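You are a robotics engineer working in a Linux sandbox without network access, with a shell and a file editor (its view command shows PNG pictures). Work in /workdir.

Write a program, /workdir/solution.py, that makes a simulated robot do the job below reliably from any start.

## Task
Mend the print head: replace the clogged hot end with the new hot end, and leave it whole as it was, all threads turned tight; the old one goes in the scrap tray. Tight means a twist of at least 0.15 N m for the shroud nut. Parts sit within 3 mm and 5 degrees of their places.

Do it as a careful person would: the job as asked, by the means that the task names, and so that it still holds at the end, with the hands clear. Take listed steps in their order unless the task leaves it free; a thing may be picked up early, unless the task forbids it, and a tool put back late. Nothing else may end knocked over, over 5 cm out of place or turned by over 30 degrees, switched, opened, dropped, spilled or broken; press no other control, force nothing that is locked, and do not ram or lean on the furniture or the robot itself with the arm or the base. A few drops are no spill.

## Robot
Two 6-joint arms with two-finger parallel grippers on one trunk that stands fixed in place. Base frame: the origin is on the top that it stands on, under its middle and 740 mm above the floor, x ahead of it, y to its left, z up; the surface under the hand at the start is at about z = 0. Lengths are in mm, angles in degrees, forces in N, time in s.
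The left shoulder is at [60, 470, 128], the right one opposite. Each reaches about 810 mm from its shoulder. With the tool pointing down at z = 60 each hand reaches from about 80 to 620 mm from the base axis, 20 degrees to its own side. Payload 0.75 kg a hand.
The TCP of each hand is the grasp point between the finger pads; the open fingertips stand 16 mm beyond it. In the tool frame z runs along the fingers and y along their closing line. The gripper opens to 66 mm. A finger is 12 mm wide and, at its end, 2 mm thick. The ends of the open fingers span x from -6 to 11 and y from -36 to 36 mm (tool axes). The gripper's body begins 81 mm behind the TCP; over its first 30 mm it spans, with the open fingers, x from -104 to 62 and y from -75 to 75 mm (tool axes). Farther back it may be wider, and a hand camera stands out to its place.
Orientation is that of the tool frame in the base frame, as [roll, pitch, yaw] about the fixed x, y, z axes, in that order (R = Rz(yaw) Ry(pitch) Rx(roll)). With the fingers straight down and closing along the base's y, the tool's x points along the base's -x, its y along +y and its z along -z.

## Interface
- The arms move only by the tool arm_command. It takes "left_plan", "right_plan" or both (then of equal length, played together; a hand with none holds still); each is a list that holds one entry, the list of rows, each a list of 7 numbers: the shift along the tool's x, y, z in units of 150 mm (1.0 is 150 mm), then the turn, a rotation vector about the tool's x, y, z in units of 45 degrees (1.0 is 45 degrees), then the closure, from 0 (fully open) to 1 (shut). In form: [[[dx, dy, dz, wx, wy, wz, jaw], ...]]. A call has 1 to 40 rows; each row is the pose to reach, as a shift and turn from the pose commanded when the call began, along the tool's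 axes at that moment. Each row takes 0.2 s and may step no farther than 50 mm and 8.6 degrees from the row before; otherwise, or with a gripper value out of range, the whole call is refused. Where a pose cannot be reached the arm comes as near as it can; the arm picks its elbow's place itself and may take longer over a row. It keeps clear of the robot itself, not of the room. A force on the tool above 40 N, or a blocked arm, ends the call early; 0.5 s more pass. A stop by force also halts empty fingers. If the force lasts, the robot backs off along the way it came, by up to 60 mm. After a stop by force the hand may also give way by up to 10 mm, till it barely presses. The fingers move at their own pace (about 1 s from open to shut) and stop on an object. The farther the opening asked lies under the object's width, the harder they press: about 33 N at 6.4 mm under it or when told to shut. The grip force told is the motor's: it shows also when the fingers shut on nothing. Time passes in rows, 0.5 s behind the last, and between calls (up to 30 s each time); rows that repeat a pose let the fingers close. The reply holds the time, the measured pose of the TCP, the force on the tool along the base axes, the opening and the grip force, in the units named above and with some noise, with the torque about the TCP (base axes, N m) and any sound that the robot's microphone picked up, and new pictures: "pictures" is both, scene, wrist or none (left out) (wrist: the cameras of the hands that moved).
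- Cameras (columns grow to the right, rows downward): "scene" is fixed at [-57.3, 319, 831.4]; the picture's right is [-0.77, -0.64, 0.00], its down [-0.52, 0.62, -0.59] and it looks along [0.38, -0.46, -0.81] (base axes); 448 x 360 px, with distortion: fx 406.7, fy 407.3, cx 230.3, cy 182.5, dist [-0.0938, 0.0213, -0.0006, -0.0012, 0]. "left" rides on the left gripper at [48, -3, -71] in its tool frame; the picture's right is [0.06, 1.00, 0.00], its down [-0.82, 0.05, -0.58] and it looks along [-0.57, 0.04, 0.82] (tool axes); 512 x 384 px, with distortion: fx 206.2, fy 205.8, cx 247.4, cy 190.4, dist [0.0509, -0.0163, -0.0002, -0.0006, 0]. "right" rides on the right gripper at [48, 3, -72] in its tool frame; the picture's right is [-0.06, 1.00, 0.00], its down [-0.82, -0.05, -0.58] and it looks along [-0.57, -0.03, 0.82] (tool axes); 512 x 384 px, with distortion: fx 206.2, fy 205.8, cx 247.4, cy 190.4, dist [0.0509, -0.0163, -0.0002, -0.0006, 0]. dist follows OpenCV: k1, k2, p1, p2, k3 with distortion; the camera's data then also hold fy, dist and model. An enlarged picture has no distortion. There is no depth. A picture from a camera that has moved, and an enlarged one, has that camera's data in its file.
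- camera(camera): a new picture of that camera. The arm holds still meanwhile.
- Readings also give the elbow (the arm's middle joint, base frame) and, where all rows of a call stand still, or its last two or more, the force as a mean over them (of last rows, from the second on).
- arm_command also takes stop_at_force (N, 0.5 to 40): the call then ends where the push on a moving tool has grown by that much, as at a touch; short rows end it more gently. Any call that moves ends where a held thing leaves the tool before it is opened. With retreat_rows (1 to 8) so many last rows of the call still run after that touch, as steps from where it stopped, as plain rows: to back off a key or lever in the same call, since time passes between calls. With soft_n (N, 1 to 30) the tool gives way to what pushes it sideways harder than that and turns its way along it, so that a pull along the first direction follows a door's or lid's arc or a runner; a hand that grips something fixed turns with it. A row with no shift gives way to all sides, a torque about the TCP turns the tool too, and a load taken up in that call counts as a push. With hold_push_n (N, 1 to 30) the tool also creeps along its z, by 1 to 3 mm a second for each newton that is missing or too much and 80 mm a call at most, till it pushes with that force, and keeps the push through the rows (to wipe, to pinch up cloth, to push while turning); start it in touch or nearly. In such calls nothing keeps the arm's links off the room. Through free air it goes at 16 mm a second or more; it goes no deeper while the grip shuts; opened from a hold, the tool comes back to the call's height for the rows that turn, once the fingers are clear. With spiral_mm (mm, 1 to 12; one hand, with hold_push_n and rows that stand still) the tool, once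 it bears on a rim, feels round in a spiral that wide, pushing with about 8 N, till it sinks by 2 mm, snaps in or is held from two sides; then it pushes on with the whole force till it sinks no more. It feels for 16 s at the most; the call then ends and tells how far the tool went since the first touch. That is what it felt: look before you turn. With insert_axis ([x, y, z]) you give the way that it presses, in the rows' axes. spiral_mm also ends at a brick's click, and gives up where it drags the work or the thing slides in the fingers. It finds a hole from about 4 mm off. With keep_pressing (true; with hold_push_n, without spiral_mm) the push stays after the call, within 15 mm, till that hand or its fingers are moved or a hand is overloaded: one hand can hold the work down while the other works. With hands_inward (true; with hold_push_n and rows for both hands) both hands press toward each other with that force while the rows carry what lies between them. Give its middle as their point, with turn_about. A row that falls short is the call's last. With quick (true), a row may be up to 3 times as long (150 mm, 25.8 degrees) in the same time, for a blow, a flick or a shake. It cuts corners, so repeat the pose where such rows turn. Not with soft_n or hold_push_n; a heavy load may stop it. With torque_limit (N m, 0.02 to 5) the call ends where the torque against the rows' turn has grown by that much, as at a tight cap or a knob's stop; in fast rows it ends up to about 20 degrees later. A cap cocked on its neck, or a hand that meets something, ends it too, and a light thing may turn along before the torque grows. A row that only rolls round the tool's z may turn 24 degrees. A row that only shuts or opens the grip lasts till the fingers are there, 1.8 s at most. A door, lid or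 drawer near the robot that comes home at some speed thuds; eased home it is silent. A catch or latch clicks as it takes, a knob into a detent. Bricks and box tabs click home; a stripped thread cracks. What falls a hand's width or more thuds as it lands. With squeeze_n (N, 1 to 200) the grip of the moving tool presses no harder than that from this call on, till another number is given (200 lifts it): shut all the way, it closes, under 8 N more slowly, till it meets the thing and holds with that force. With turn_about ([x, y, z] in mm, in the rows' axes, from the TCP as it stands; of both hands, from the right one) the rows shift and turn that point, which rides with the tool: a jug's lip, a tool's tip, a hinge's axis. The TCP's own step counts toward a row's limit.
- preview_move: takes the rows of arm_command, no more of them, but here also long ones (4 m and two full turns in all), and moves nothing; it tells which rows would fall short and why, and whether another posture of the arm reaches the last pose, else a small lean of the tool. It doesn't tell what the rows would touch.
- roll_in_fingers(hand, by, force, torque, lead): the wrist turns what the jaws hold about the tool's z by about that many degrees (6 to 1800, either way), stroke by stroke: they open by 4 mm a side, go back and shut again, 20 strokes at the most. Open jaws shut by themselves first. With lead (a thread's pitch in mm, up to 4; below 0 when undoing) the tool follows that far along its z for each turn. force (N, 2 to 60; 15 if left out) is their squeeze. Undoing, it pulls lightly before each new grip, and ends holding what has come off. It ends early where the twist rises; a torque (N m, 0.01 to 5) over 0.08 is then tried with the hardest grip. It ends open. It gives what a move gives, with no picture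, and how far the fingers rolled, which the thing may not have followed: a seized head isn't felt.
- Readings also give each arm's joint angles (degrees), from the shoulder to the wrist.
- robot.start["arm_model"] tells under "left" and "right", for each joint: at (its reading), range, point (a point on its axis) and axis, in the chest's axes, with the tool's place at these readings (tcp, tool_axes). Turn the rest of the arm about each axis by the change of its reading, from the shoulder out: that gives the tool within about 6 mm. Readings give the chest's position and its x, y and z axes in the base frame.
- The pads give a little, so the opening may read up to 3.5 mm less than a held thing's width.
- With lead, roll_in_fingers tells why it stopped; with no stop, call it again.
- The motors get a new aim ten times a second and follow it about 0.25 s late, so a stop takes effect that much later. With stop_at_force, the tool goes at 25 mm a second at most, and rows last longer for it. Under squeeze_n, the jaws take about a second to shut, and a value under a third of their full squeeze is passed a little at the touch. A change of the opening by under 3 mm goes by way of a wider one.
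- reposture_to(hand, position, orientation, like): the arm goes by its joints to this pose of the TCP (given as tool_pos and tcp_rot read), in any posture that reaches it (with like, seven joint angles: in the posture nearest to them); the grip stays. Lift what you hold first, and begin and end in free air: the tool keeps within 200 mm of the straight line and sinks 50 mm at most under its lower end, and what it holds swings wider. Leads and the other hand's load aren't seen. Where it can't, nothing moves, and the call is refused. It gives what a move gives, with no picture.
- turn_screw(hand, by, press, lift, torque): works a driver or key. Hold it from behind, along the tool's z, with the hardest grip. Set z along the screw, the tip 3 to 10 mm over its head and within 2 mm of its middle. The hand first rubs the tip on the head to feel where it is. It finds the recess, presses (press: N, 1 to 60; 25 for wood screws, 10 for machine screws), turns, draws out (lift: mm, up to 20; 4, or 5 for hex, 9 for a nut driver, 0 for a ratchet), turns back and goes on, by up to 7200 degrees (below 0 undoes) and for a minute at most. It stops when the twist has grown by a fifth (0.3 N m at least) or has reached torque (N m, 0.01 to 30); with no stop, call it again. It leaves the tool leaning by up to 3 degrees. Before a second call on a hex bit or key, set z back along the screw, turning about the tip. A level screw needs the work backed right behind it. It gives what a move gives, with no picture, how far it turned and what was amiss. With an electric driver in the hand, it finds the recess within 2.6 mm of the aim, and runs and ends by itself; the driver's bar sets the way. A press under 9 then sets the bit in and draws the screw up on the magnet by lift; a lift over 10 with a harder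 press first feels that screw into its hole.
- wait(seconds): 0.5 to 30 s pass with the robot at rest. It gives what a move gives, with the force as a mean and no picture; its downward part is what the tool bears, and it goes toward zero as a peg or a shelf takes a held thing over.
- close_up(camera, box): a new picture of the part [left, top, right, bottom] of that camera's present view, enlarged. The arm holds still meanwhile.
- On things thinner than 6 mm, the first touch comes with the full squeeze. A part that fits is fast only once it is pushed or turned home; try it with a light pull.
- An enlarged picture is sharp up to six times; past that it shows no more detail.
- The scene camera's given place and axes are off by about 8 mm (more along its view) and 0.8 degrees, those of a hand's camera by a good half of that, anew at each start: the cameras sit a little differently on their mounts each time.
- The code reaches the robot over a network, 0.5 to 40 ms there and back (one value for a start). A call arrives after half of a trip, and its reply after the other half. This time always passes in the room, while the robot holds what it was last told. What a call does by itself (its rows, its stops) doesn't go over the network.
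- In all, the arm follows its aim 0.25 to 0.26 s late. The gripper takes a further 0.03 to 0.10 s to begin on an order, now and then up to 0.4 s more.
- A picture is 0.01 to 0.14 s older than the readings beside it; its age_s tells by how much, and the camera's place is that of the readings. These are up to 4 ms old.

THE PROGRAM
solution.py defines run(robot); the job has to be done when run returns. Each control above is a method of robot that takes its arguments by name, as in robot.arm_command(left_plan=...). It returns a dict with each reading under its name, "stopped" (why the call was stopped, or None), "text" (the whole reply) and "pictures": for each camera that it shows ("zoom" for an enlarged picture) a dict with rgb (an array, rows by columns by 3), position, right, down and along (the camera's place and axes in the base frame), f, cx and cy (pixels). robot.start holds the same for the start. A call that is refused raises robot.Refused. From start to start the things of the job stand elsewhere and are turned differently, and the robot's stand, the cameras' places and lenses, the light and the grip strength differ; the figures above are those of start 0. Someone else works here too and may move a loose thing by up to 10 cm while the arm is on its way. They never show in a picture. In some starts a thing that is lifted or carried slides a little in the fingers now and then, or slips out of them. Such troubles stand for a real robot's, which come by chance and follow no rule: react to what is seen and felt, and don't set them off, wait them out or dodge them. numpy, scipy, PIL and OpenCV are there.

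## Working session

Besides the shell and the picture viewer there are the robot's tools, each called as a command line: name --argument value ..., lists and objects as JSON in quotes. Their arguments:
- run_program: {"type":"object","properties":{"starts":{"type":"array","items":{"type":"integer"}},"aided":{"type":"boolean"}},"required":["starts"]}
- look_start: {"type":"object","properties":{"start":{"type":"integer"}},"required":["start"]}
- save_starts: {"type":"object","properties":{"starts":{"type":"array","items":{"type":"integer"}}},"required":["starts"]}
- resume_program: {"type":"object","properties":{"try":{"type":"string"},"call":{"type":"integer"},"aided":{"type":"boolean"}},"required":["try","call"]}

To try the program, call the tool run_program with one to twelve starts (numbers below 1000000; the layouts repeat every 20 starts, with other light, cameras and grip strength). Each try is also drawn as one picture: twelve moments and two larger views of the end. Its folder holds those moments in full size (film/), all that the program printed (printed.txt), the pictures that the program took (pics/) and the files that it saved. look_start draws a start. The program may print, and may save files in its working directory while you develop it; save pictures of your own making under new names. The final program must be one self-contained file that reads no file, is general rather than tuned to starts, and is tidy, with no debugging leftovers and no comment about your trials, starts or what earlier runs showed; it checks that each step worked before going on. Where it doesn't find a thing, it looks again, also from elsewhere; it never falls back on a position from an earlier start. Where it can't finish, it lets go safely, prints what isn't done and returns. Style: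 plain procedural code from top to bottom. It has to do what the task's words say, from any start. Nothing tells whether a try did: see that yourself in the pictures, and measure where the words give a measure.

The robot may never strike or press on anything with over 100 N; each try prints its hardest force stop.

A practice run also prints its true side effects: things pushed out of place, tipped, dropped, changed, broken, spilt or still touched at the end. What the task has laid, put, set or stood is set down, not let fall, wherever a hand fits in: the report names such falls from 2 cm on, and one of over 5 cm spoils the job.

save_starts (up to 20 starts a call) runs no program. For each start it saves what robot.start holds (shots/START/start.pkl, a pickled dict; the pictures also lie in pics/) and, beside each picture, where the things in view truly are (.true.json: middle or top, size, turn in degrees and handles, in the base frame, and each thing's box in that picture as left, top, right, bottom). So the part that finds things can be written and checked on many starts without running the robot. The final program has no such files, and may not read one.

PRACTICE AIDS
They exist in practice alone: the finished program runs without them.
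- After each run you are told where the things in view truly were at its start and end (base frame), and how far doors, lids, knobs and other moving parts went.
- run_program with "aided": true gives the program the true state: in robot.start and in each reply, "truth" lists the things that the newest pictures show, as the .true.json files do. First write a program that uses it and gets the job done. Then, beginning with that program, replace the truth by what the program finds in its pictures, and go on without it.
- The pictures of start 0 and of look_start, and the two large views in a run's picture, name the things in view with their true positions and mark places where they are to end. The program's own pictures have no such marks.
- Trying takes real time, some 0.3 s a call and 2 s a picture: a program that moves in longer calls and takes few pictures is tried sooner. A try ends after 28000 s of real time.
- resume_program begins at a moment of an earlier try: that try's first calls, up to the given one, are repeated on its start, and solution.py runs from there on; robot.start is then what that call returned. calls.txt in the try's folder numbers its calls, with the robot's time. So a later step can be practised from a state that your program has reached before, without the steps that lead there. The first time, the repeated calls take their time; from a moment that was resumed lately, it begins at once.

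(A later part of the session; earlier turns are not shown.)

run_program --starts '[323,324,325,326,327,328,329,330,331,332]'

```text
start 323: the program ran to its end; ended at 963 s after 521 calls; force stops 0; side effects: none; picture: runs/046_start323/film.png
truly, at the start (base frame, mm): new hot end middle [354.0, 105.0, 11.0], turned -20.0 degrees; neck clamp middle [257.0, 60.0, 43.0], turned -90.0 degrees; cooling fan middle [229.0, 60.0, 46.0], turned -90.0 degrees; fan shroud middle [232.0, 60.0, 46.0], turned -90.0 degrees; shroud nut middle [257.0, 89.0, 62.0], turned -90.0 degrees; shroud nut middle [257.0, 31.0, 62.0], turned -90.0 degrees; clogged hot end middle [225.0, 60.0, 29.0], turned -90.0 degrees; scrap top [263.0, -162.0, 4.0], turned 163.0 degrees; leaflet middle [516.0, -8.0, 133.0], turned -89.0 degrees; scrap tray middle [263.0, -162.0, 12.0], turned 163.0 degrees
truly, at the end (base frame, mm): new hot end middle [225.0, 60.0, 29.0], turned -90.0 degrees; neck clamp middle [257.0, 60.0, 43.0], turned -90.0 degrees; cooling fan middle [229.0, 60.0, 46.0], turned -90.0 degrees; fan shroud middle [233.0, 60.0, 46.0], turned -90.0 degrees; shroud nut middle [257.0, 89.0, 62.0], turned -5.0 degrees; shroud nut middle [257.0, 31.0, 62.0], turned 124.0 degrees; clogged hot end middle [265.0, -155.0, 15.0], turned 163.0 degrees; scrap top [263.0, -162.0, 4.0], turned 163.0 degrees; scrap tray middle [263.0, -162.0, 12.0], turned 163.0 degrees
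The print head is mended.

start 324: the program ran to its end; ended at 967 s after 512 calls; force stops 0; side effects: none; picture: runs/046_start324/film.png
truly, at the start (base frame, mm): new hot end middle [388.0, 203.0, 11.0], turned -59.0 degrees; neck clamp middle [357.0, 60.0, 43.0], turned -90.0 degrees; cooling fan middle [329.0, 60.0, 46.0], turned -90.0 degrees; fan shroud middle [332.0, 60.0, 46.0], turned -90.0 degrees; shroud nut middle [357.0, 89.0, 62.0], turned -90.0 degrees; shroud nut middle [357.0, 31.0, 62.0], turned -90.0 degrees; clogged hot end middle [325.0, 60.0, 29.0], turned -90.0 degrees; scrap top [341.0, -176.0, 4.0], turned -107.0 degrees; scrap tray middle [341.0, -176.0, 12.0], turned -107.0 degrees; leaflet middle [608.0, -16.0, 133.0], turned -90.0 degrees
truly, at the end (base frame, mm): new hot end middle [325.0, 60.0, 29.0], turned -90.0 degrees; neck clamp middle [357.0, 60.0, 43.0], turned -90.0 degrees; cooling fan middle [329.0, 60.0, 46.0], turned -90.0 degrees; fan shroud middle [333.0, 60.0, 46.0], turned -90.0 degrees; shroud nut middle [357.0, 89.0, 62.0], turned -7.0 degrees; shroud nut middle [357.0, 31.0, 62.0], turned 123.0 degrees; clogged hot end middle [338.0, -173.0, 15.0], turned -107.0 degrees; scrap top [341.0, -176.0, 4.0], turned -107.0 degrees; scrap tray middle [341.0, -176.0, 12.0], turned -107.0 degrees
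The print head is mended.

start 325: the program ran to its end; ended at 1045 s after 560 calls; force stops 0; side effects: none; picture: runs/046_start325/film.png
truly, at the start (base frame, mm): new hot end middle [195.0, -86.0, 11.0], turned -82.0 degrees; neck clamp middle [207.0, 60.0, 43.0], turned -90.0 degrees; fan shroud middle [182.0, 60.0, 46.0], turned -90.0 degrees; shroud nut middle [207.0, 89.0, 62.0], turned -90.0 degrees; shroud nut middle [207.0, 31.0, 62.0], turned -90.0 degrees; clogged hot end middle [175.0, 60.0, 29.0], turned -90.0 degrees; scrap top [30.0, -167.0, 4.0], turned 147.0 degrees; leaflet middle [400.0, 5.0, 133.0], turned -94.0 degrees; scrap tray middle [30.0, -167.0, 12.0], turned 147.0 degrees
truly, at the end (base frame, mm): new hot end middle [175.0, 60.0, 29.0], turned -90.0 degrees; neck clamp middle [207.0, 60.0, 43.0], turned -90.0 degrees; fan shroud middle [183.0, 60.0, 46.0], turned -90.0 degrees; shroud nut middle [207.0, 89.0, 62.0], turned -17.0 degrees; shroud nut middle [207.0, 31.0, 62.0], turned 159.0 degrees; clogged hot end middle [27.0, -166.0, 15.0], turned -33.0 degrees; scrap top [30.0, -165.0, 4.0], turned 147.0 degrees; scrap tray middle [30.0, -165.0, 12.0], turned 147.0 degrees; leaflet middle [400.0, 5.0, 133.0], turned -94.0 degrees
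Setback: the new hot end doesn't go in.
The print head is mended.

start 326: the program ran to its end; ended at 1052 s after 563 calls; force stops 0; side effects: none; picture: runs/046_start326/film.png
truly, at the start (base frame, mm): new hot end middle [329.0, -60.0, 11.0], turned -54.0 degrees; neck clamp middle [257.0, 60.0, 43.0], turned -90.0 degrees; cooling fan middle [229.0, 60.0, 46.0], turned -90.0 degrees; fan shroud middle [232.0, 60.0, 46.0], turned -90.0 degrees; shroud nut middle [257.0, 89.0, 62.0], turned -90.0 degrees; shroud nut middle [257.0, 31.0, 62.0], turned -90.0 degrees; clogged hot end middle [225.0, 60.0, 29.0], turned -90.0 degrees; scrap top [278.0, -233.0, 4.0], turned 153.0 degrees; scrap tray middle [278.0, -233.0, 12.0], turned 153.0 degrees; leaflet middle [511.0, 24.0, 133.0], turned -89.0 degrees
truly, at the end (base frame, mm): new hot end middle [225.0, 60.0, 29.0], turned -90.0 degrees; neck clamp middle [257.0, 60.0, 43.0], turned -90.0 degrees; cooling fan middle [229.0, 60.0, 46.0], turned -90.0 degrees; fan shroud middle [233.0, 60.0, 46.0], turned -90.0 degrees; shroud nut middle [257.0, 89.0, 62.0], turned 86.0 degrees; shroud nut middle [257.0, 31.0, 62.0], turned 155.0 degrees; clogged hot end middle [281.0, -227.0, 15.0], turned 153.0 degrees; scrap top [278.0, -233.0, 4.0], turned 153.0 degrees; scrap tray middle [278.0, -233.0, 12.0], turned 153.0 degrees
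Setback: the shroud lies elsewhere now.
The print head is mended.

start 327: the program ran to its end; ended at 1070 s after 589 calls; force stops 0; side effects: none; picture: runs/046_start327/film.png
truly, at the start (base frame, mm): new hot end middle [184.0, -41.0, 11.0], turned 132.0 degrees; neck clamp middle [357.0, 60.0, 43.0], turned -90.0 degrees; cooling fan middle [329.0, 60.0, 46.0], turned -90.0 degrees; fan shroud middle [332.0, 60.0, 46.0], turned -90.0 degrees; shroud nut middle [357.0, 89.0, 62.0], turned -90.0 degrees; shroud nut middle [357.0, 31.0, 62.0], turned -90.0 degrees; clogged hot end middle [325.0, 60.0, 29.0], turned -90.0 degrees; scrap top [262.0, -231.0, 4.0], turned -78.0 degrees; scrap tray middle [262.0, -231.0, 12.0], turned -78.0 degrees; leaflet middle [580.0, 44.0, 133.0], turned -95.0 degrees
truly, at the end (base frame, mm): new hot end middle [325.0, 60.0, 29.0], turned -90.0 degrees; neck clamp middle [357.0, 60.0, 43.0], turned -90.0 degrees; cooling fan middle [329.0, 60.0, 46.0], turned -90.0 degrees; fan shroud middle [333.0, 60.0, 46.0], turned -90.0 degrees; shroud nut middle [357.0, 89.0, 62.0], turned -30.0 degrees; shroud nut middle [357.0, 31.0, 62.0], turned 166.0 degrees; clogged hot end middle [259.0, -231.0, 15.0], turned -78.0 degrees; scrap top [262.0, -231.0, 4.0], turned -78.0 degrees; scrap tray middle [262.0, -231.0, 12.0], turned -78.0 degrees
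The print head is mended.

start 328: the program ran to its end; ended at 1015 s after 545 calls; force stops 0; side effects: none; picture: runs/046_start328/film.png
truly, at the start (base frame, mm): new hot end middle [279.0, -74.0, 11.0], turned -66.0 degrees; neck clamp middle [307.0, 60.0, 43.0], turned -90.0 degrees; cooling fan middle [279.0, 60.0, 46.0], turned -90.0 degrees; fan shroud middle [282.0, 60.0, 46.0], turned -90.0 degrees; shroud nut middle [307.0, 89.0, 62.0], turned -90.0 degrees; shroud nut middle [307.0, 31.0, 62.0], turned -90.0 degrees; clogged hot end middle [275.0, 60.0, 29.0], turned -90.0 degrees; scrap top [324.0, -219.0, 4.0], turned -91.0 degrees; leaflet middle [544.0, 155.0, 133.0], turned -95.0 degrees; scrap tray middle [324.0, -219.0, 12.0], turned -91.0 degrees
truly, at the end (base frame, mm): new hot end middle [275.0, 60.0, 29.0], turned -90.0 degrees; neck clamp middle [307.0, 60.0, 43.0], turned -90.0 degrees; cooling fan middle [279.0, 60.0, 46.0], turned -90.0 degrees; fan shroud middle [283.0, 60.0, 46.0], turned -90.0 degrees; shroud nut middle [307.0, 89.0, 62.0], turned 94.0 degrees; shroud nut middle [307.0, 31.0, 62.0], turned 116.0 degrees; clogged hot end middle [320.0, -216.0, 15.0], turned -91.0 degrees; scrap top [325.0, -218.0, 4.0], turned -91.0 degrees; scrap tray middle [325.0, -218.0, 12.0], turned -91.0 degrees; leaflet middle [544.0, 155.0, 133.0], turned -95.0 degrees
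Setback: the fan has slipped.
The print head is mended.

start 329: the program ran to its end; ended at 977 s after 532 calls; force stops 0; side effects: none; picture: runs/046_start329/film.png
truly, at the start (base frame, mm): new hot end middle [294.0, -63.0, 11.0], turned 96.0 degrees; neck clamp middle [307.0, 60.0, 43.0], turned -90.0 degrees; cooling fan middle [279.0, 60.0, 46.0], turned -90.0 degrees; fan shroud middle [282.0, 60.0, 46.0], turned -90.0 degrees; shroud nut middle [307.0, 89.0, 62.0], turned -90.0 degrees; shroud nut middle [307.0, 31.0, 62.0], turned -90.0 degrees; clogged hot end middle [275.0, 60.0, 29.0], turned -90.0 degrees; scrap top [226.0, -215.0, 4.0], turned -116.0 degrees; scrap tray middle [226.0, -215.0, 12.0], turned -116.0 degrees; leaflet middle [581.0, -47.0, 133.0], turned -90.0 degrees
truly, at the end (base frame, mm): new hot end middle [275.0, 60.0, 29.0], turned -90.0 degrees; neck clamp middle [307.0, 60.0, 43.0], turned -90.0 degrees; cooling fan middle [279.0, 60.0, 46.0], turned -90.0 degrees; fan shroud middle [283.0, 60.0, 46.0], turned -90.0 degrees; shroud nut middle [307.0, 89.0, 62.0], turned -38.0 degrees; shroud nut middle [307.0, 31.0, 62.0], turned 165.0 degrees; clogged hot end middle [223.0, -211.0, 15.0], turned -115.0 degrees; scrap top [227.0, -215.0, 4.0], turned -116.0 degrees; scrap tray middle [227.0, -215.0, 12.0], turned -116.0 degrees
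The print head is mended.

start 330: the program ran to its end; ended at 949 s after 512 calls; force stops 0; side effects: none; picture: runs/046_start330/film.png
truly, at the start (base frame, mm): new hot end middle [419.0, 155.0, 11.0], turned -5.0 degrees; neck clamp middle [307.0, 60.0, 43.0], turned -90.0 degrees; cooling fan middle [279.0, 60.0, 46.0], turned -90.0 degrees; fan shroud middle [282.0, 60.0, 46.0], turned -90.0 degrees; shroud nut middle [307.0, 89.0, 62.0], turned -90.0 degrees; shroud nut middle [307.0, 31.0, 62.0], turned -90.0 degrees; clogged hot end middle [275.0, 60.0, 29.0], turned -90.0 degrees; scrap top [317.0, -275.0, 4.0], turned -127.0 degrees; leaflet middle [584.0, 1.0, 133.0], turned -91.0 degrees; scrap tray middle [317.0, -275.0, 12.0], turned -127.0 degrees
truly, at the end (base frame, mm): new hot end middle [275.0, 60.0, 29.0], turned -90.0 degrees; neck clamp middle [307.0, 60.0, 43.0], turned -90.0 degrees; cooling fan middle [279.0, 60.0, 46.0], turned -90.0 degrees; fan shroud middle [283.0, 60.0, 46.0], turned -90.0 degrees; shroud nut middle [307.0, 89.0, 62.0], turned -55.0 degrees; shroud nut middle [307.0, 31.0, 62.0], turned 114.0 degrees; clogged hot end middle [314.0, -269.0, 15.0], turned -127.0 degrees; scrap top [317.0, -275.0, 4.0], turned -127.0 degrees; scrap tray middle [317.0, -275.0, 12.0], turned -127.0 degrees
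The print head is mended.

start 331: the program ran to its end; ended at 9230 s after 5233 calls; force stops 1, the hardest at 40 N; side effects: none; picture: runs/046_start331/film.png
truly, at the start (base frame, mm): new hot end middle [381.0, -15.0, 11.0], turned -19.0 degrees; neck clamp middle [307.0, 60.0, 43.0], turned -90.0 degrees; cooling fan middle [279.0, 60.0, 46.0], turned -90.0 degrees; fan shroud middle [282.0, 60.0, 46.0], turned -90.0 degrees; shroud nut middle [307.0, 89.0, 62.0], turned -90.0 degrees; shroud nut middle [307.0, 31.0, 62.0], turned -90.0 degrees; clogged hot end middle [275.0, 60.0, 29.0], turned -90.0 degrees; scrap top [356.0, -286.0, 4.0], turned -103.0 degrees; scrap tray middle [356.0, -286.0, 12.0], turned -103.0 degrees; leaflet middle [527.0, 73.0, 133.0], turned -92.0 degrees
truly, at the end (base frame, mm): new hot end middle [275.0, 60.0, 29.0], turned -90.0 degrees; neck clamp middle [307.0, 60.0, 43.0], turned -90.0 degrees; cooling fan middle [279.0, 60.0, 46.0], turned 180.0 degrees; fan shroud middle [283.0, 60.0, 46.0], turned -90.0 degrees; shroud nut middle [307.0, 89.0, 62.0], turned -157.0 degrees; shroud nut middle [307.0, 31.0, 62.0], turned -13.0 degrees; clogged hot end middle [353.0, -283.0, 15.0], turned -103.0 degrees; scrap top [357.0, -285.0, 4.0], turned -103.0 degrees; scrap tray middle [357.0, -285.0, 12.0], turned -103.0 degrees; leaflet middle [527.0, 73.0, 133.0], turned -92.0 degrees
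Setback: stopped in row 18 (left hand): the held thing left the tool; the commanded pose is now the measured one.
Setback: the left arm fell short.
Setback: the left arm fell short.
Setback: the left arm fell short.
Setback: the left arm fell short.
Setback: the left arm fell short.
Setback: the fan lies elsewhere now.
Setback: the fan lies elsewhere now.
Setback: the left arm fell short.
Setback: stopped in row 29 (left hand): the held thing left the tool; the commanded pose is now the measured one.
Setback: the left arm fell short.
Setback: the left arm fell short.
Setback: the left arm fell short.
Setback: something lies under the fan.
Setback: the left nut lies elsewhere now.
Setback: stopped in row 29 (left hand): the force on the tool passed its limit at 40 N (the readings are from after the stop); the commanded pose is now the measured one.
Setback: something is in the fingers' way to the left nut.
Setback: the left arm fell short.
Setback: the left arm fell short.
Setback: the left nut doesn't go in.
Setback: the left nut doesn't go in.
Setback: the left nut doesn't come tight.
Setback: the left nut doesn't come tight.
Setback: the right nut doesn't come tight.
Setback: the right nut has slipped.
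Setback: the right nut doesn't come tight.
Setback: the right nut doesn't come tight.
Setback: the right nut has slipped.
Setback: the right nut doesn't come tight.
Setback: the right nut doesn't come tight.
Setback: the right nut doesn't come tight.
Setback: the right nut doesn't come tight.
Setback: the right nut doesn't come tight.
Setback: the right nut has slipped.
Setback: the right nut doesn't come tight.
Setback: the right nut doesn't come tight.
Setback: the right nut doesn't come tight.
Setback: the right nut doesn't come tight.
Setback: the right nut doesn't come tight.
Setback: the right nut doesn't go in.
Setback: the right nut doesn't go in.
Setback: the right nut doesn't come tight.
Setback: the right nut doesn't come tight.
Not done: tighten the right nut; check the tray.

start 332: the program ran to its end; ended at 1044 s after 562 calls; force stops 0; side effects: none; picture: runs/046_start332/film.png
truly, at the start (base frame, mm): new hot end middle [289.0, -122.0, 11.0], turned 87.0 degrees; neck clamp middle [357.0, 10.0, 43.0], turned -90.0 degrees; cooling fan middle [329.0, 10.0, 46.0], turned -90.0 degrees; fan shroud middle [332.0, 10.0, 46.0], turned -90.0 degrees; shroud nut middle [357.0, 39.0, 62.0], turned -90.0 degrees; shroud nut middle [357.0, -19.0, 62.0], turned -90.0 degrees; clogged hot end middle [325.0, 10.0, 29.0], turned -90.0 degrees; scrap top [352.0, -297.0, 4.0], turned -91.0 degrees; scrap tray middle [352.0, -297.0, 12.0], turned -91.0 degrees; leaflet middle [576.0, 39.0, 133.0], turned -101.0 degrees
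truly, at the end (base frame, mm): new hot end middle [325.0, 10.0, 29.0], turned -90.0 degrees; neck clamp middle [357.0, 10.0, 43.0], turned -90.0 degrees; cooling fan middle [329.0, 10.0, 46.0], turned -90.0 degrees; fan shroud middle [333.0, 10.0, 46.0], turned -90.0 degrees; shroud nut middle [357.0, 39.0, 62.0], turned 53.0 degrees; shroud nut middle [357.0, -19.0, 62.0], turned -156.0 degrees; clogged hot end middle [347.0, -296.0, 15.0], turned -91.0 degrees; scrap top [353.0, -296.0, 4.0], turned -91.0 degrees; scrap tray middle [353.0, -296.0, 12.0], turned -91.0 degrees
Setback: the left nut lies elsewhere now.
The print head is mended.
```

```bash
cd /workdir && ls runs/046_start331 && ls runs/046_start331/pics | wc -l && ls runs/046_start331/film && grep -n -i "left the tool\|thud\|passed its limit" runs/046_start331/calls.txt | cut -c1-260 | head -30; head -5 runs/046_start331/calls.txt | cut -c1-300
```

```text
calls.txt
film
film.png
pics
printed.txt
solution.py
1082
00_0s.png
01_100s.png
02_420s.png
03_812s.png
04_1544s.png
05_2338s.png
06_3190s.png
07_3919s.png
08_5342s.png
09_6564s.png
10_8489s.png
11_9230s.png
1 3.8 s arm_command
2 4.3 s close_up
3 8.1 s arm_command
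4 8.3 s close_up
5 10.5 s arm_command
```

View /workdir/runs/046_start331/film.png

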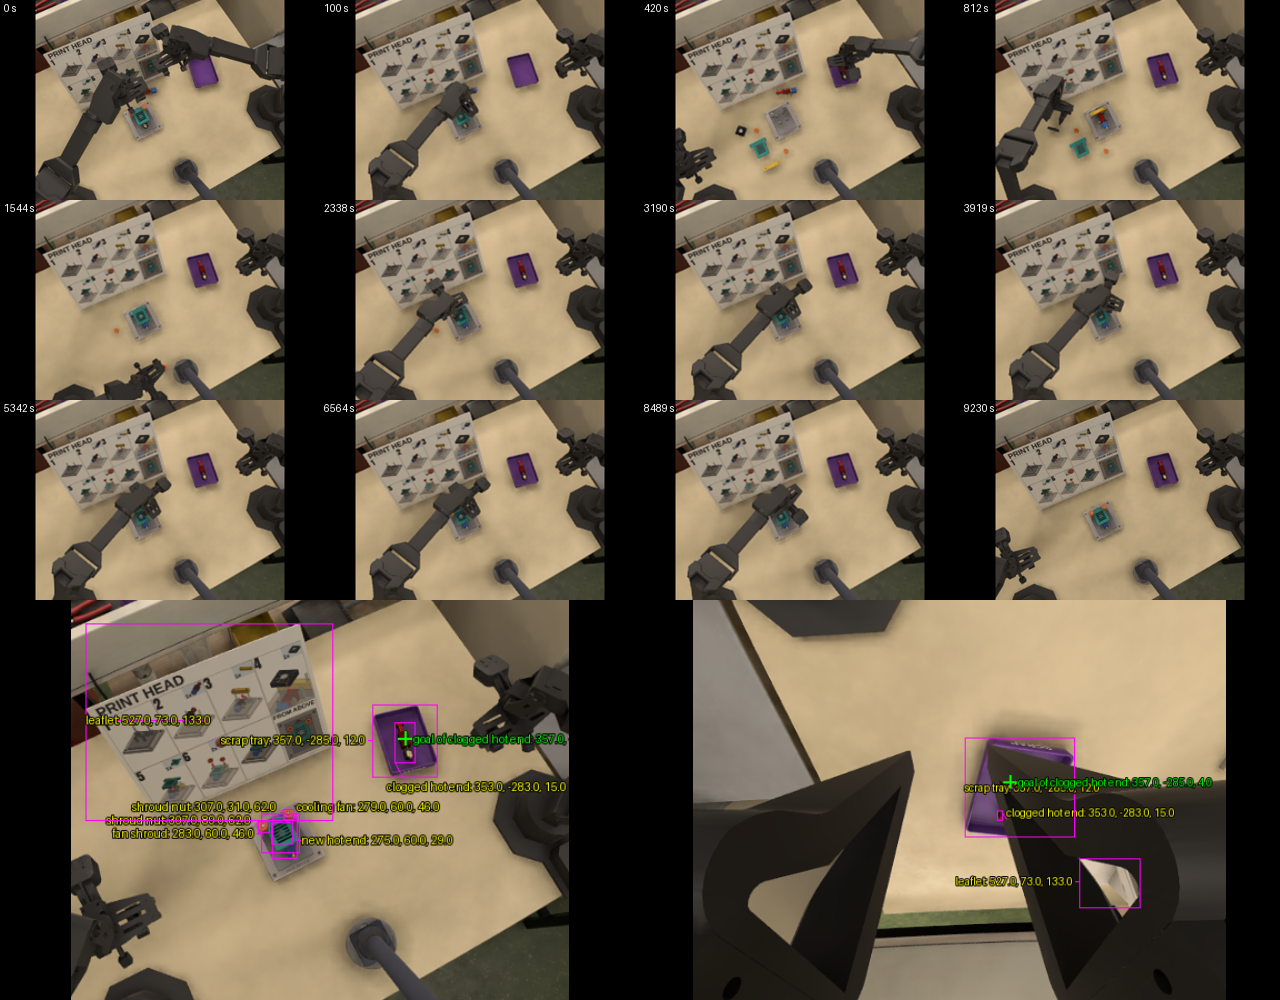

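```bash
cd /workdir && wc -l src/*.py && cat dev/pm.py
```

```text
  143 src/a_geom.py
  125 src/b_model.py
  197 src/c_fit.py
  218 src/d_arm.py
  256 src/e_see.py
  226 src/f_way.py
  295 src/g_job.py
   85 src/h_run.py
 1545 total
import glob,cv2,numpy as np,sys
run,a,b=sys.argv[1],int(sys.argv[2]),int(sys.argv[3])
fs=[f for f in sorted(glob.glob(f'/workdir/runs/{run}/pics/*.png')) if a<=int(f.split('/')[-1].split('_')[0])<=b][:40]
ims=[]
for f in fs:
    im=cv2.resize(cv2.imread(f),(200,150),interpolation=cv2.INTER_AREA);cv2.putText(im,f.split('/')[-1][:-4],(2,12),0,0.4,(0,0,255),1);ims.append(im)
ims+=[ims[0]*0]*(-len(ims)%8)
cv2.imwrite('/workdir/dev/m1.png',np.vstack([np.hstack(ims[i:i+8]) for i in range(0,len(ims),8)]))
```

```bash
cd /workdir && cat src/d_arm.py src/h_run.py
```

```text
# ---------------------------------------------------------------- moving an arm

JOINTS = [0, 1, 3, 4, 5, 6]
FULL_OPENING = 66.0
POINTING_DOWN = np.diag([-1.0, 1, -1, 1])
USUAL_DRAG = np.array([0.15, 0.8, 0.5, 0.22, 0.22, 0.2])
MOST_SAG = np.array([2, 2, 2, 2.5, 2.5, 4])


class Setback(Exception):
    """A step did not work; the message says what was seen or felt."""


class Lost(Setback):
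    """A search from all round found nothing."""


def make_arm(robot, name):
    start, model = robot.start, robot.start["arm_model"][name]
    chest, tool = np.eye(4), np.eye(4)
    chest[:3, :3], chest[:3, 3] = np.transpose(start["chest axes"]), start["chest position"]
    tool[:3, :3], tool[:3, 3] = Rotation.from_matrix(np.transpose(model["tool_axes"])).as_matrix(), model["tcp"]
    arm = dict(robot=robot, name=name, zero=np.array(model["at"])[JOINTS], tool=chest @ tool,
               limits=np.array(model["range"])[JOINTS], points=apply(chest, np.array(model["point"])[JOINTS]),
               axes=unit(np.array(model["axis"])[JOINTS]) @ chest[:3, :3].T,
               bias=np.zeros(6),                      # true joint angles minus those read
               sag=np.array([0, -0.35, 0, 0, 0, 0]),  # aim minus angle, midway through the friction
               drag=USUAL_DRAG,                       # how far a moving joint trails that
               gap=start[name + "_opening"], hemmed_in=False)
    take_readings(arm, start)
    arm["aim"] = arm["q"].copy()
    arm["mount"] = inv(forward(arm, arm["q"])[0]) @ make_view(start["pictures"][name])["given"]
    return arm


def forward(arm, q):
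    """The tool's pose at these joint angles, and its shift and turn per degree of each."""
    T, axes, points = np.eye(4), [], []
    for axis, point, angle in zip(arm["axes"], arm["points"], q - arm["zero"]):
        axes.append(T[:3, :3] @ axis)
        points.append(apply(T, point))
        link = pose(turn=axis * angle)
        link[:3, 3] = point - link[:3, :3] @ point
        T = T @ link
    T = T @ arm["tool"]
    return T, np.vstack([np.radians(np.cross(axes, T[:3, 3] - points)).T, np.transpose(axes)])


def solve(arm, target, q):
    for _ in range(40):
        T, J = forward(arm, q)
        error = np.r_[target[:3, 3] - T[:3, 3], turn_of(target @ inv(T))]
        if norm(error) < 0.005:
            break
        step = np.linalg.solve(J.T @ J + 1e-3 * np.eye(6), J.T @ error)
        q = q + step / max(1, np.abs(step[:5]).max() / 15)
        q[:5] = np.clip(q[:5], *arm["limits"][:5].T)
    return q


def take_readings(arm, reply):
    name = arm["name"]
    T = pose(reply[name + "_tool_pos"])
    T[:3, :3] = Rotation.from_euler("xyz", reply[name + "_tcp_rot"], degrees=True).as_matrix()
    arm["q"] = solve(arm, T, np.array(reply[name + "_joint angles"])[JOINTS])
    arm["opening"] = reply[name + "_opening"]


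def hand(arm):
    """Where the tool truly is, as far as known."""
    return forward(arm, arm["q"] + arm["bias"])[0]


def wrist_at(arm, T):
    return apply(T @ inv(arm["tool"]), arm["points"][4])


def stretch(arm, T):
    """The distance from shoulder to wrist for this tool pose, as a share of the arm's length."""
    shoulder, elbow, wrist = arm["points"][[1, 2, 4]]
    return norm(wrist_at(arm, T) - shoulder) / (norm(elbow - shoulder) + norm(wrist - elbow))


def within_reach(arm, T):
    """The pose, leant outward as far as the arm's length makes necessary."""
    axis = unit(np.cross(T[:3, 3] - arm["points"][1], [0, 0, 1]))
    for angle in np.arange(0, 60, 0.5):
        leant = turned(T, T[:3, 3], axis * angle)
        if stretch(arm, leant) < 0.99:
            break
    return leant


def command(arm, rows, aim, **options):
    """Plays rows that end at this joint aim; a stop leaves the aim where the arm is. Returns why it stopped."""
    reply = arm["robot"].arm_command(**{arm["name"] + "_plan": [np.array(rows).tolist()]}, **options)
    take_readings(arm, reply)
    arm["hemmed_in"] = "out of reach" in reply["text"] and not reply["stopped"]
    if arm["hemmed_in"]:
        arm["aim"] = arm["q"] + arm["sag"]
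        return "the %s arm fell short" % arm["name"]
    arm["aim"] = arm["q"].copy() if reply["stopped"] else aim
    return reply["stopped"]


def send(arm, aims):
    """Plays a list of joint aims, in as many rows and calls as that takes."""
    steps = []
    for before, aim in zip([arm["aim"]] + aims, aims):
        size = max(apart(forward(arm, before)[0], forward(arm, aim)[0]) / (49, 8.5))
        steps += list(np.linspace(before, aim, 2 if size < 1 else int(2 * size) + 2)[1:])
    while steps:
        begin, rows = inv(forward(arm, arm["aim"])[0]), []
        for aim in steps[:40]:
            change = begin @ forward(arm, aim)[0]
            if norm(turn_of(change)) > 170:
                break
            rows.append(np.r_[change[:3, 3] / 150, turn_of(change) / 45, 1 - arm["gap"] / FULL_OPENING])
        stopped = command(arm, rows, steps[len(rows) - 1])
        if stopped:
            raise Setback(stopped)
        steps = steps[len(rows):]


def follow(arm, path, free=True):
    """Runs through joint angles, aiming ahead by the friction, and relaxes at the end. Free moves teach it."""
    steps = np.diff(np.vstack([arm["q"], path]), axis=0)
    ways = np.sign(steps) * (np.abs(steps).sum(0) > 0.04)
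    aims = list(path + arm["sag"] + arm["drag"] * ways)
    send(arm, [arm["q"] + arm["sag"] + 0.8 * arm["drag"] * ways[0]] + aims + [aims[-1], path[-1] + arm["sag"]])
    if free:
        sure = (np.abs(steps[-3:].sum(0)) > 0.15) & (ways[-3:] == ways[-1]).all(0)
        short = np.clip(path[-1] - arm["q"], -0.6, 0.6) * sure
        beyond = path[-1] - np.clip(path[-1], arm["q"] - arm["drag"] - 0.15, arm["q"] + arm["drag"] + 0.15)
        arm["sag"] = np.clip(arm["sag"] + 0.3 * short + 0.6 * np.clip(beyond, -0.8, 0.8), -MOST_SAG, MOST_SAG)
        arm["drag"] = np.clip(arm["drag"] + 0.08 * short * ways[-1], 0.5 * USUAL_DRAG, 1.5 * USUAL_DRAG)


def line_to(arm, begin, target, pace):
    """Joint angles along a straight line from the angles begin to a true pose, pace mm apart."""
    here = forward(arm, begin + arm["bias"])[0]
    end = solve(arm, within_reach(arm, target), begin + arm["bias"])
    end[5] = np.clip(wrap(end[5]), *(arm["limits"][5] + [3, -3]))
    change = end - arm["bias"] - begin
    turn = max(norm(turn_of(inv(here) @ target)), abs(change[5] - change[0]))
    count = int(max(norm(target[:3, 3] - here[:3, 3]) / pace, turn / 6.5)) + 1
    path = []
    for share in np.arange(1, count + 1) / count:
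        q = begin + arm["bias"] + change * share
        T = forward(arm, q)[0]
        T[:3, 3] = here[:3, 3] + (target[:3, 3] - here[:3, 3]) * share
        path.append(solve(arm, within_reach(arm, T), q) - arm["bias"])
    return path


def move(arm, *targets, pace=22.0, free=True):
    path = [arm["q"]]
    for target in targets:
        path += line_to(arm, path[-1], target, pace)
    follow(arm, np.array(path[1:]), free)


def wiggle(arm, target):
    """Moves slowly while the wrist swings the fingertips round a small circle."""
    path = np.array(line_to(arm, arm["q"], target, norm(target[:3, 3] - hand(arm)[:3, 3]) / 8.5))
    path[:-1, 3:5] += ring(0.28, count=len(path) - 1)
    follow(arm, path, free=False)


def settle(arm, target, point=(0, 0, 16), within=0.45):
    """Brings a point of the tool onto its place, unless something is in the way; the wrist does the fine work."""
    stalls = []
    for _ in range(6):
        T, J = forward(arm, arm["q"] + arm["bias"])
        miss, turn, sag = apply(target, point) - apply(T, point), turn_of(target @ inv(T)), arm["sag"]
        if (np.abs([norm(miss[:2]), miss[2], norm(turn[:2]), turn[2]]) > np.add(within, (1.5, 0.7, 0.5, 2.5))).any():
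            move(arm, target, pace=6)
            held_up = miss[2] < -2.5 and hand(arm)[2, 3] > T[2, 3] - 0.4
            stalls = stalls + [sag] if held_up or (apart(T, hand(arm)) < (0.3, 0.7)).all() else []
        elif norm(miss[:2]) > within or abs(turn[2]) > 1.5 * within:
            J[:3] += np.radians(np.cross(J[3:].T, T[:3, :3] @ point)).T
            step = np.linalg.solve(J[np.ix_([0, 1, 5], [3, 4, 5])], np.r_[miss[:2], turn[2]])
            follow(arm, (arm["q"] + np.r_[0, 0, 0, step])[None])
        else:
            return
        if len(stalls) == 2:
            arm["sag"] = stalls[0]
            return


def set_gap(arm, gap):
    arm["gap"] = min(gap, FULL_OPENING)
    send(arm, [arm["aim"]])


def roll(arm, angle, rate=24, **options):
    """Lets the fingers reach their opening, then turns the tool about its axis, anticlockwise as seen from above.

    Returns whether the torque ended the turn.
    """
    angles = np.linspace(0, angle, int(abs(angle) / rate) + 2)
    rows = [[0, 0, 0, 0, 0, -angle / 45, 1 - arm["gap"] / FULL_OPENING] for angle in angles]
    stopped = command(arm, rows, arm["aim"] + [0, 0, 0, 0, 0, angle * roll_sense(arm)], **options)
    if stopped and "torque" not in stopped:
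        raise Setback(stopped)
    return bool(stopped)


def roll_sense(arm):
    """1 if the last joint counts anticlockwise with the tool pointing down, else -1."""
    return -np.sign(arm["axes"][5] @ arm["tool"][:3, 2])


def room_to_roll(arm, way):
    """How far the wrist can still roll, anticlockwise for way 1 and clockwise for -1."""
    return arm["limits"][5, 1] - 10 - way * arm["aim"][5] * roll_sense(arm)


# ---------------------------------------------------------------- the job

def make_job(robot):
    plain = dict(threaded=False, near_misses=[], flips=[], rolls=[], stands=[],
                 on=None, at=np.eye(4), handled=False, fallen=False, dropped=False, tries=0, height=0.0)
    return {"robot": robot, "scene shift": np.eye(4), "felt": [], "tried": [], "upset": False,
            "things": {name: {**plain, **thing, "name": name} for name, thing in THINGS.items()},
            "arms": {name: make_arm(robot, name) for name in ("left", "right")}}


def calibrate_arms(job):
    """Fits the print head's place and the joints' zero errors to two views from each hand."""
    head, arms, views = job["things"]["head"], list(job["arms"].values()), []
    for arm in sorted(arms, key=lambda arm: strain(arm, head["at"])):
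        for x, y, z, yaw in ((-70, 10, 150, 0), (-50, 150, 170, -50)):
            place = apply(head["at"], (x, 0, z)) + (0, y * side_of(arm), 0)
            travel(job, arm, facing_down(*place, yaw * side_of(arm)))
            seen, _ = search(job, arm["name"], head)
            if seen is not None:
                views.append((arm, arm["q"], inv(hand(arm)) @ seen))
    if len({arm["name"] for arm, _, _ in views}) < 2:
        raise Setback("a hand's camera can't make out the print head")

    def misses(values):
        """Adopts these values; returns what they leave unexplained, in multiples of the usual errors."""
        head["at"] = pose((*values[:2], 0), (0, 0, values[2]))
        arms[0]["bias"], arms[1]["bias"] = values[3:].reshape(2, 6).copy()
        errors = [inv(head["at"]) @ forward(arm, q + arm["bias"])[0] @ seen for arm, q, seen in views]
        return np.concatenate([np.r_[T[:3, 3] / 0.5, turn_of(T) / 0.3] for T in errors]
                              + [arm["bias"] / (1.5, 0.4, 0.8, 2, 2, 2) for arm in arms])

    as_read = np.r_[head["at"][:2, 3], yaw_of(head["at"]), np.zeros(12)]
    if np.abs(misses(least_squares(misses, as_read).x)).max() > 12:
        misses(as_read)
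        raise Setback("the views of the print head disagree")


def survey(job):
    """Calibrates the hand cameras and the arms, and finds the print head, the tray and the new hot end."""
    things, head = job["things"], job["things"]["head"]
    for arm in job["arms"].values():
        arm["gap"] = FULL_OPENING
        for yaw in (0, 40, -40):
            go_over(job, arm, resting_pose(arm) @ pose(turn=(0, 0, yaw)))
            if calibrate_camera(job, arm):
                break
    for name in NUTS + COVERS + ["clogged hot end"]:
        things[name].update(on="head", at=things[name]["home"])
    find(job, head)
    calibrate_arms(job)
    if "from afar" in head and apart(head["at"], head["from afar"])[1] < 12:
        job["scene shift"] = head["at"] @ inv(levelled(head["from afar"], head["from afar"][:3, 3]))
    find(job, things["tray"])
    find(job, things["new hot end"])


def check_tray(job):
    for name in ("tray", "clogged hot end"):
        find(job, job["things"][name])
    bring(job, job["things"]["clogged hot end"], "tray")


def withdraw(job):
    """Lays down whatever is still held and takes both hands away."""
    for arm in job["arms"].values():
        for part in things_on(job, arm["name"]):
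            set_down(job, arm, part, free_spot(job, arm, part, [arm]))
    travel(job, job["arms"]["left"], resting_pose(job["arms"]["left"]))


def run(robot):
    job = make_job(robot)
    things = job["things"]
    steps = [("find the print head, the tray and the new hot end", survey)]
    steps += [("take off the " + name, bring, things[name], "table") for name in NUTS + COVERS]
    steps += [("put the clogged hot end in the tray", bring, things["clogged hot end"], "tray")]
    steps += [("fit the " + name, bring, things[name], "head") for name in ["new hot end"] + COVERS[::-1]]
    steps += [("tighten the " + name, screw_down, things[name]) for name in NUTS[::-1]]
    steps += [("check the tray", check_tray)]
    while steps and persist(job, *steps[0][1:]):
        steps.pop(0)
    undone = [step[0] for step in steps] + ([] if persist(job, withdraw) else ["take the hands away"])
    print("Not done: %s." % "; ".join(undone) if undone else "The print head is mended.")
```

```bash
cd /workdir && cat src/g_job.py
```

```text
# ---------------------------------------------------------------- handling the parts

SNUG, TIGHT, FIRM = 0.1, 0.17, 0.25  # twists in N m
RUN_DOWN = 3.0  # a nut that jams higher on its thread than this is cocked


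def holds(arm, part):
    return part["width"] - 4.5 < arm["opening"] < part["width"] + 3


def reach_for(job, arm, part, later=()):
    """Sets the open fingers round a part, looking again on the way down."""
    grip, first = best_grip(job, arm, part, later), place_of(job, part)
    hover = 26 - apply(inv(grip), part["shape"]["corners"])[:, 2].min()
    arm["gap"] = FULL_OPENING
    job["tried"].append(first @ grip)
    travel(job, arm, drawn_back(first @ grip, hover + 28))
    for looks_left in range(4, -1, -1):
        if not sight(job, arm, part):
            raise Setback("the %s isn't where it was" % part["name"])
        place = place_of(job, part)
        if (apart(first, place) > (15, 25)).any() or tilt_of(place @ inv(first)) > 9:
            raise Setback("the %s lies elsewhere now" % part["name"])
        if apart(hand(arm), drawn_back(place @ grip, hover))[0] < 4 or not looks_left:
            break
        arm["gap"] = part["gap"]
        move(arm, drawn_back(place @ grip, hover), pace=10)
    target = within_reach(arm, place @ grip)
    move(arm, drawn_back(target, hover - 4), target, pace=6)
    if apart(hand(arm), target)[0] < 10:
        settle(arm, target, within=0.8)
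    if apart(hand(arm), target)[0] > 5:
        raise Setback("something is in the fingers' way to the %s" % part["name"])


def turn_nut(arm, part, angle, **options):
    """Grips and turns a nut, counting how far up its thread it is. Returns whether the torque ended the turn."""
    before, arm["gap"] = arm["q"][5], 0
    stopped = roll(arm, angle, **options)
    angle, height = (arm["q"][5] - before) * roll_sense(arm), np.clip(part["height"], 0, THREAD_LENGTH)
    part["height"] = height + THREAD_PITCH * angle / 360
    level = part["home"][2, 3] + np.clip(part["height"], 0, THREAD_LENGTH)
    part["at"] = pose((*part["at"][:2, 3], level), (0, 0, yaw_of(part["at"]) + angle))
    if not holds(arm, part):
        raise Setback("the fingers came off the %s" % part["name"])
    return stopped


def roll_back(job, arm, part, way):
    """Opens the fingers, rolls them round the nut as far as they go and centres them on it."""
    place, angle = place_of(job, part), way * room_to_roll(arm, way)
    yaw = yaw_of(inv(place) @ hand(arm) @ POINTING_DOWN)
    set_gap(arm, part["gap"])
    settle(arm, place @ grip_of(part, yaw), within=2.5)
    roll(arm, angle)
    settle(arm, place @ grip_of(part, yaw + angle), within=1.0)


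def unscrew(job, arm, part):
    """Turns the nut till a light pull lifts it."""
    for _ in range(14):
        turn_nut(arm, part, room_to_roll(arm, 1))
        if part["height"] > THREAD_LENGTH:
            before = hand(arm)
            move(arm, raised(before, 6.5), pace=3, free=False)
            if hand(arm)[2, 3] - before[2, 3] > 3.5:
                part["at"] = raised(part["at"], hand(arm)[2, 3] - before[2, 3])
                return
        roll_back(job, arm, part, -1)
    raise Setback("the %s doesn't come off" % part["name"])


def close_on(arm, part):
    """Shuts the fingers on a part, less deep each time while they catch something else along with it."""
    for _ in range(5):
        set_gap(arm, 0)
        if arm["opening"] < part["width"] + 1.2:
            return
        set_gap(arm, part["gap"])
        move(arm, drawn_back(hand(arm), 3), pace=3, free=False)
    raise Setback("something is between the fingers and the %s" % part["name"])


def lift_clear(job, arm, part):
    points = apply(place_of(job, part), part["shape"]["samples"][:, 0])
    target = raised(hand(arm), max(12, 9 - height_over(relief(job, part, 8), points).min()))
    move(arm, target, pace=5, free=False)
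    if not holds(arm, part) or hand(arm)[2, 3] < target[2, 3] - 9:
        raise Setback("the %s didn't come along" % part["name"])


def pick_up(job, arm, part, later):
    reach_for(job, arm, part, later)
    part.update(handled=True, dropped=False, tries=0)
    if part["threaded"] and part["on"] == "head":
        unscrew(job, arm, part)
    else:
        close_on(arm, part)
    if not holds(arm, part):
        part.update(at=place_of(job, part), on=None)
        raise Setback("the fingers missed the %s" % part["name"])
    part.update(at=inv(hand(arm)) @ place_of(job, part), on=arm["name"])
    job["tried"].clear()
    lift_clear(job, arm, part)


def finger_below(arm):
    return abs(hand(arm)[2, 1]) > 0.5


def let_go(job, arm, part):
    """Opens the fingers and draws them back; where one lies under the part, it slides out level first."""
    part.update(at=place_of(job, part), on="astray")
    job["tried"].clear()
    set_gap(arm, part["gap"])
    if finger_below(arm):
        move(arm, pose(-28 * hand(arm)[:3, 2] * (1, 1, 0)) @ hand(arm), pace=4, free=False)
    move(arm, drawn_back(hand(arm), 34), pace=8)
    sight(job, arm, part)


def set_down(job, arm, part, spot):
    planned = part["at"]
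    job["tried"].append(spot @ inv(planned))
    travel(job, arm, raised(spot, 30) @ inv(planned))
    sight_in_hand(job, arm, part)
    if not holds(arm, part) or tilt_of(inv(planned) @ part["at"]) > 12:
        raise Setback("the %s has slipped" % part["name"])
    for height in (13, 0 if finger_below(arm) else -4):
        move(arm, raised(spot, height) @ inv(part["at"]), pace=4, free=False)
        if place_of(job, part)[2, 3] - spot[2, 3] > max(height, 2) + 5:
            job["felt"].append(apply(place_of(job, part), part["shape"]["corners"]))
            raise Setback("something lies under the %s" % part["name"])
    let_go(job, arm, part)


def scrap(job, arm, part):
    """Looks at the tray from over its handier end, then lays the held part in its middle."""
    tray, grip, step_back = job["things"]["tray"], inv(part["at"]), pose((55, 0, -50))

    def spot(yaw):
        return tray["at"] @ pose((0, 0, 4), (0, 0, yaw))

    def trouble(yaw):
        tools = [spot(yaw) @ grip, spot(yaw) @ grip @ step_back]
        return 2 * abs(abs(yaw) - 90) + sum(awkwardness(job, arm, T) + 200 * failures(job, T) for T in tools)

    handiest = min((-105, -90, -75, 75, 90, 105), key=trouble)
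    job["tried"].append(spot(handiest) @ grip @ step_back)
    travel(job, arm, job["tried"][-1])
    seen, _ = sight_at(job, arm, tray, [3, 3, 3, 1, 1, 8])
    if seen is None or apart(tray["at"], seen)[0] > 15:
        tray["on"] = None
        raise Setback("the tray isn't where it was")
    note_place(job, tray, seen)
    set_down(job, arm, part, spot(handiest))


def lower(job, arm, part, seat):
    """Feels the held part down onto its seat in short steps. Returns how far above it the part stays."""
    first = height = place_of(job, part)[2, 3] - seat[2, 3]
    stalls = 0
    while stalls < 3:
        step = 12 if 16 < height < first - 8 and not stalls else 5 + stalls
        wiggle(arm, raised(seat, height - step) @ inv(part["at"]))
        sunk, height = height - place_of(job, part)[2, 3] + seat[2, 3], place_of(job, part)[2, 3] - seat[2, 3]
        stalls += sunk < 1.2
        if height < 1.2 and sunk < step - 2 or height < -4:
            break
    return height


def mount(job, arm, part):
    """Lines the held part up over its home, lowers it there and lets go; a nut is left on its thread's start."""
    home, rest = job["things"]["head"]["at"] @ part["home"], 0
    if part["threaded"]:
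        yaw, rest = yaw_of(inv(home) @ place_of(job, part)), THREAD_LENGTH
        home = min((home @ pose(turn=(0, 0, yaw + turn)) for turn in (0, 60, -60)),
                   key=lambda T: awkwardness(job, arm, T @ inv(part["at"])))
    x, z = part["lead_in"][0]
    part["tries"] += 1
    travel(job, arm, home @ pose((x, 0, z + 14)) @ inv(part["at"]))
    for x, z in [(x, z + 3)] + part["lead_in"]:
        if not (holds(arm, part) and sight_in_hand(job, arm, part) and grips_well(part)):
            raise Setback("the %s has slipped" % part["name"])
        if not sight_head(job, arm):
            raise Setback("the print head can't be made out past the %s" % part["name"])
        move(arm, home @ pose((x, 0, z)) @ inv(part["at"]), pace=6)
        if (x, z) in part["lead_in"]:
            settle(arm, home @ pose((x, 0, z)) @ inv(part["at"]), part["at"][:3, 3])
    if abs(lower(job, arm, part, raised(home, rest))) > 2.2:
        raise Setback("the %s doesn't go in" % part["name"])
    part["height"] = rest
    let_go(job, arm, part)


def bring(job, part, goal):
    """Takes a part to the table, the tray or the head, by way of the table where one grip can't do it all."""
    tray = job["things"]["tray"]
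    for _ in range(10):
        for thing in [tray] * (goal == "tray") + [part]:
            if not thing["on"]:
                find(job, thing)
        if part["on"] == goal and not (goal == "tray" and part["dropped"]):
            return
        here = place_of(job, part)
        there = tray["at"] if goal == "tray" else job["things"]["head"]["at"] @ part["home"]
        arm, taker = nearest_arm(job, here, there), nearest_arm(job, there)
        if part["on"] in job["arms"]:
            arm = job["arms"][part["on"]]
        else:
            arm = arm if strain(arm, here) < EASY_STRETCH else nearest_arm(job, here)
            pick_up(job, arm, part, [there] if goal == "head" and not part["threaded"] else [])
        too_far = arm is not taker and strain(arm, there) > EASY_STRETCH
        if goal == "table" or too_far or part["tries"] > 1 or not grips_well(part):
            set_down(job, arm, part, free_spot(job, arm, part, [arm, taker]))
        elif goal == "tray":
            scrap(job, arm, part)
        else:
            mount(job, arm, part)
    raise Setback("the %s won't stay where it is put" % part["name"])


def tighten(job, arm, part):
    """Twists a nut in short, slow strokes till it is seen to stand still under a twist that counts as tight."""
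    twist = FIRM
    for _ in range(12):
        before = part["at"]
        reached = turn_nut(arm, part, -20, rate=1.2, torque_limit=twist)
        set_gap(arm, part["gap"])
        if not sight(job, arm, part) or part["on"] != "head":
            break
        if abs(wrap(yaw_of(inv(before) @ part["at"]), part["period"])) < 4:
            if reached:
                return True
            twist = TIGHT
        roll_back(job, arm, part, 1)
    return False


def screw_down(job, part):
    """Puts a nut on its stud, runs it down and tightens it; one that doesn't go down is taken off again."""
    bring(job, part, "head")
    arm = nearest_arm(job, place_of(job, part))
    reach_for(job, arm, part)
    for _ in range(13):
        if part["on"] != "head":
            break
        snug = turn_nut(arm, part, -room_to_roll(arm, -1), torque_limit=SNUG)
        roll_back(job, arm, part, 1)
        if snug and sight(job, arm, part) and part["on"] == "head":
            part["height"] = part["at"][2, 3] - part["home"][2, 3]
            if part["height"] < RUN_DOWN and tighten(job, arm, part):
                move(arm, drawn_back(hand(arm), 34), pace=8)
                return
    if part["on"] == "head" and sight(job, arm, part) and part["at"][2, 3] - part["home"][2, 3] > RUN_DOWN:
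        bring(job, part, "table")
    raise Setback("the %s doesn't come tight" % part["name"])


def back_off(job):
    """After a setback: notes what has left the fingers, frees an empty hand and lifts both clear."""
    for arm in job["arms"].values():
        if things_on(job, arm["name"]):
            take_readings(arm, job["robot"].wait(seconds=0.5))
        for part in things_on(job, arm["name"]):
            if not holds(arm, part):
                part.update(at=place_of(job, part), on=None, fallen=True, dropped=True)
        if arm["gap"] == 0 and not things_on(job, arm["name"]):
            set_gap(arm, arm["opening"] + 12)
        x, y, z = hand(arm)[:3, 3]
        if arm["hemmed_in"]:
            upright = facing_down(max(x, TRUNK_ROOM), y, max(z + 20, 115), yaw_of(hand(arm) @ POINTING_DOWN))
            send(arm, [q + arm["sag"] for q in line_to(arm, arm["q"], upright, 12)])
        elif z < 110:
            move(arm, raised(hand(arm), 115 - z), pace=8, free=False)


def persist(job, step, *arguments):
    """Tries a step till it works, backing off after each setback. Returns whether it did."""
    patience = 20
    while patience > 0:
        try:
            if job["upset"]:
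                back_off(job)
                job["upset"] = False
            step(job, *arguments)
            return True
        except (Setback, job["robot"].Refused) as setback:
            print("Setback: %s." % setback)
            job["upset"] = True
            patience -= 5 if isinstance(setback, Lost) else 1
    return False
```

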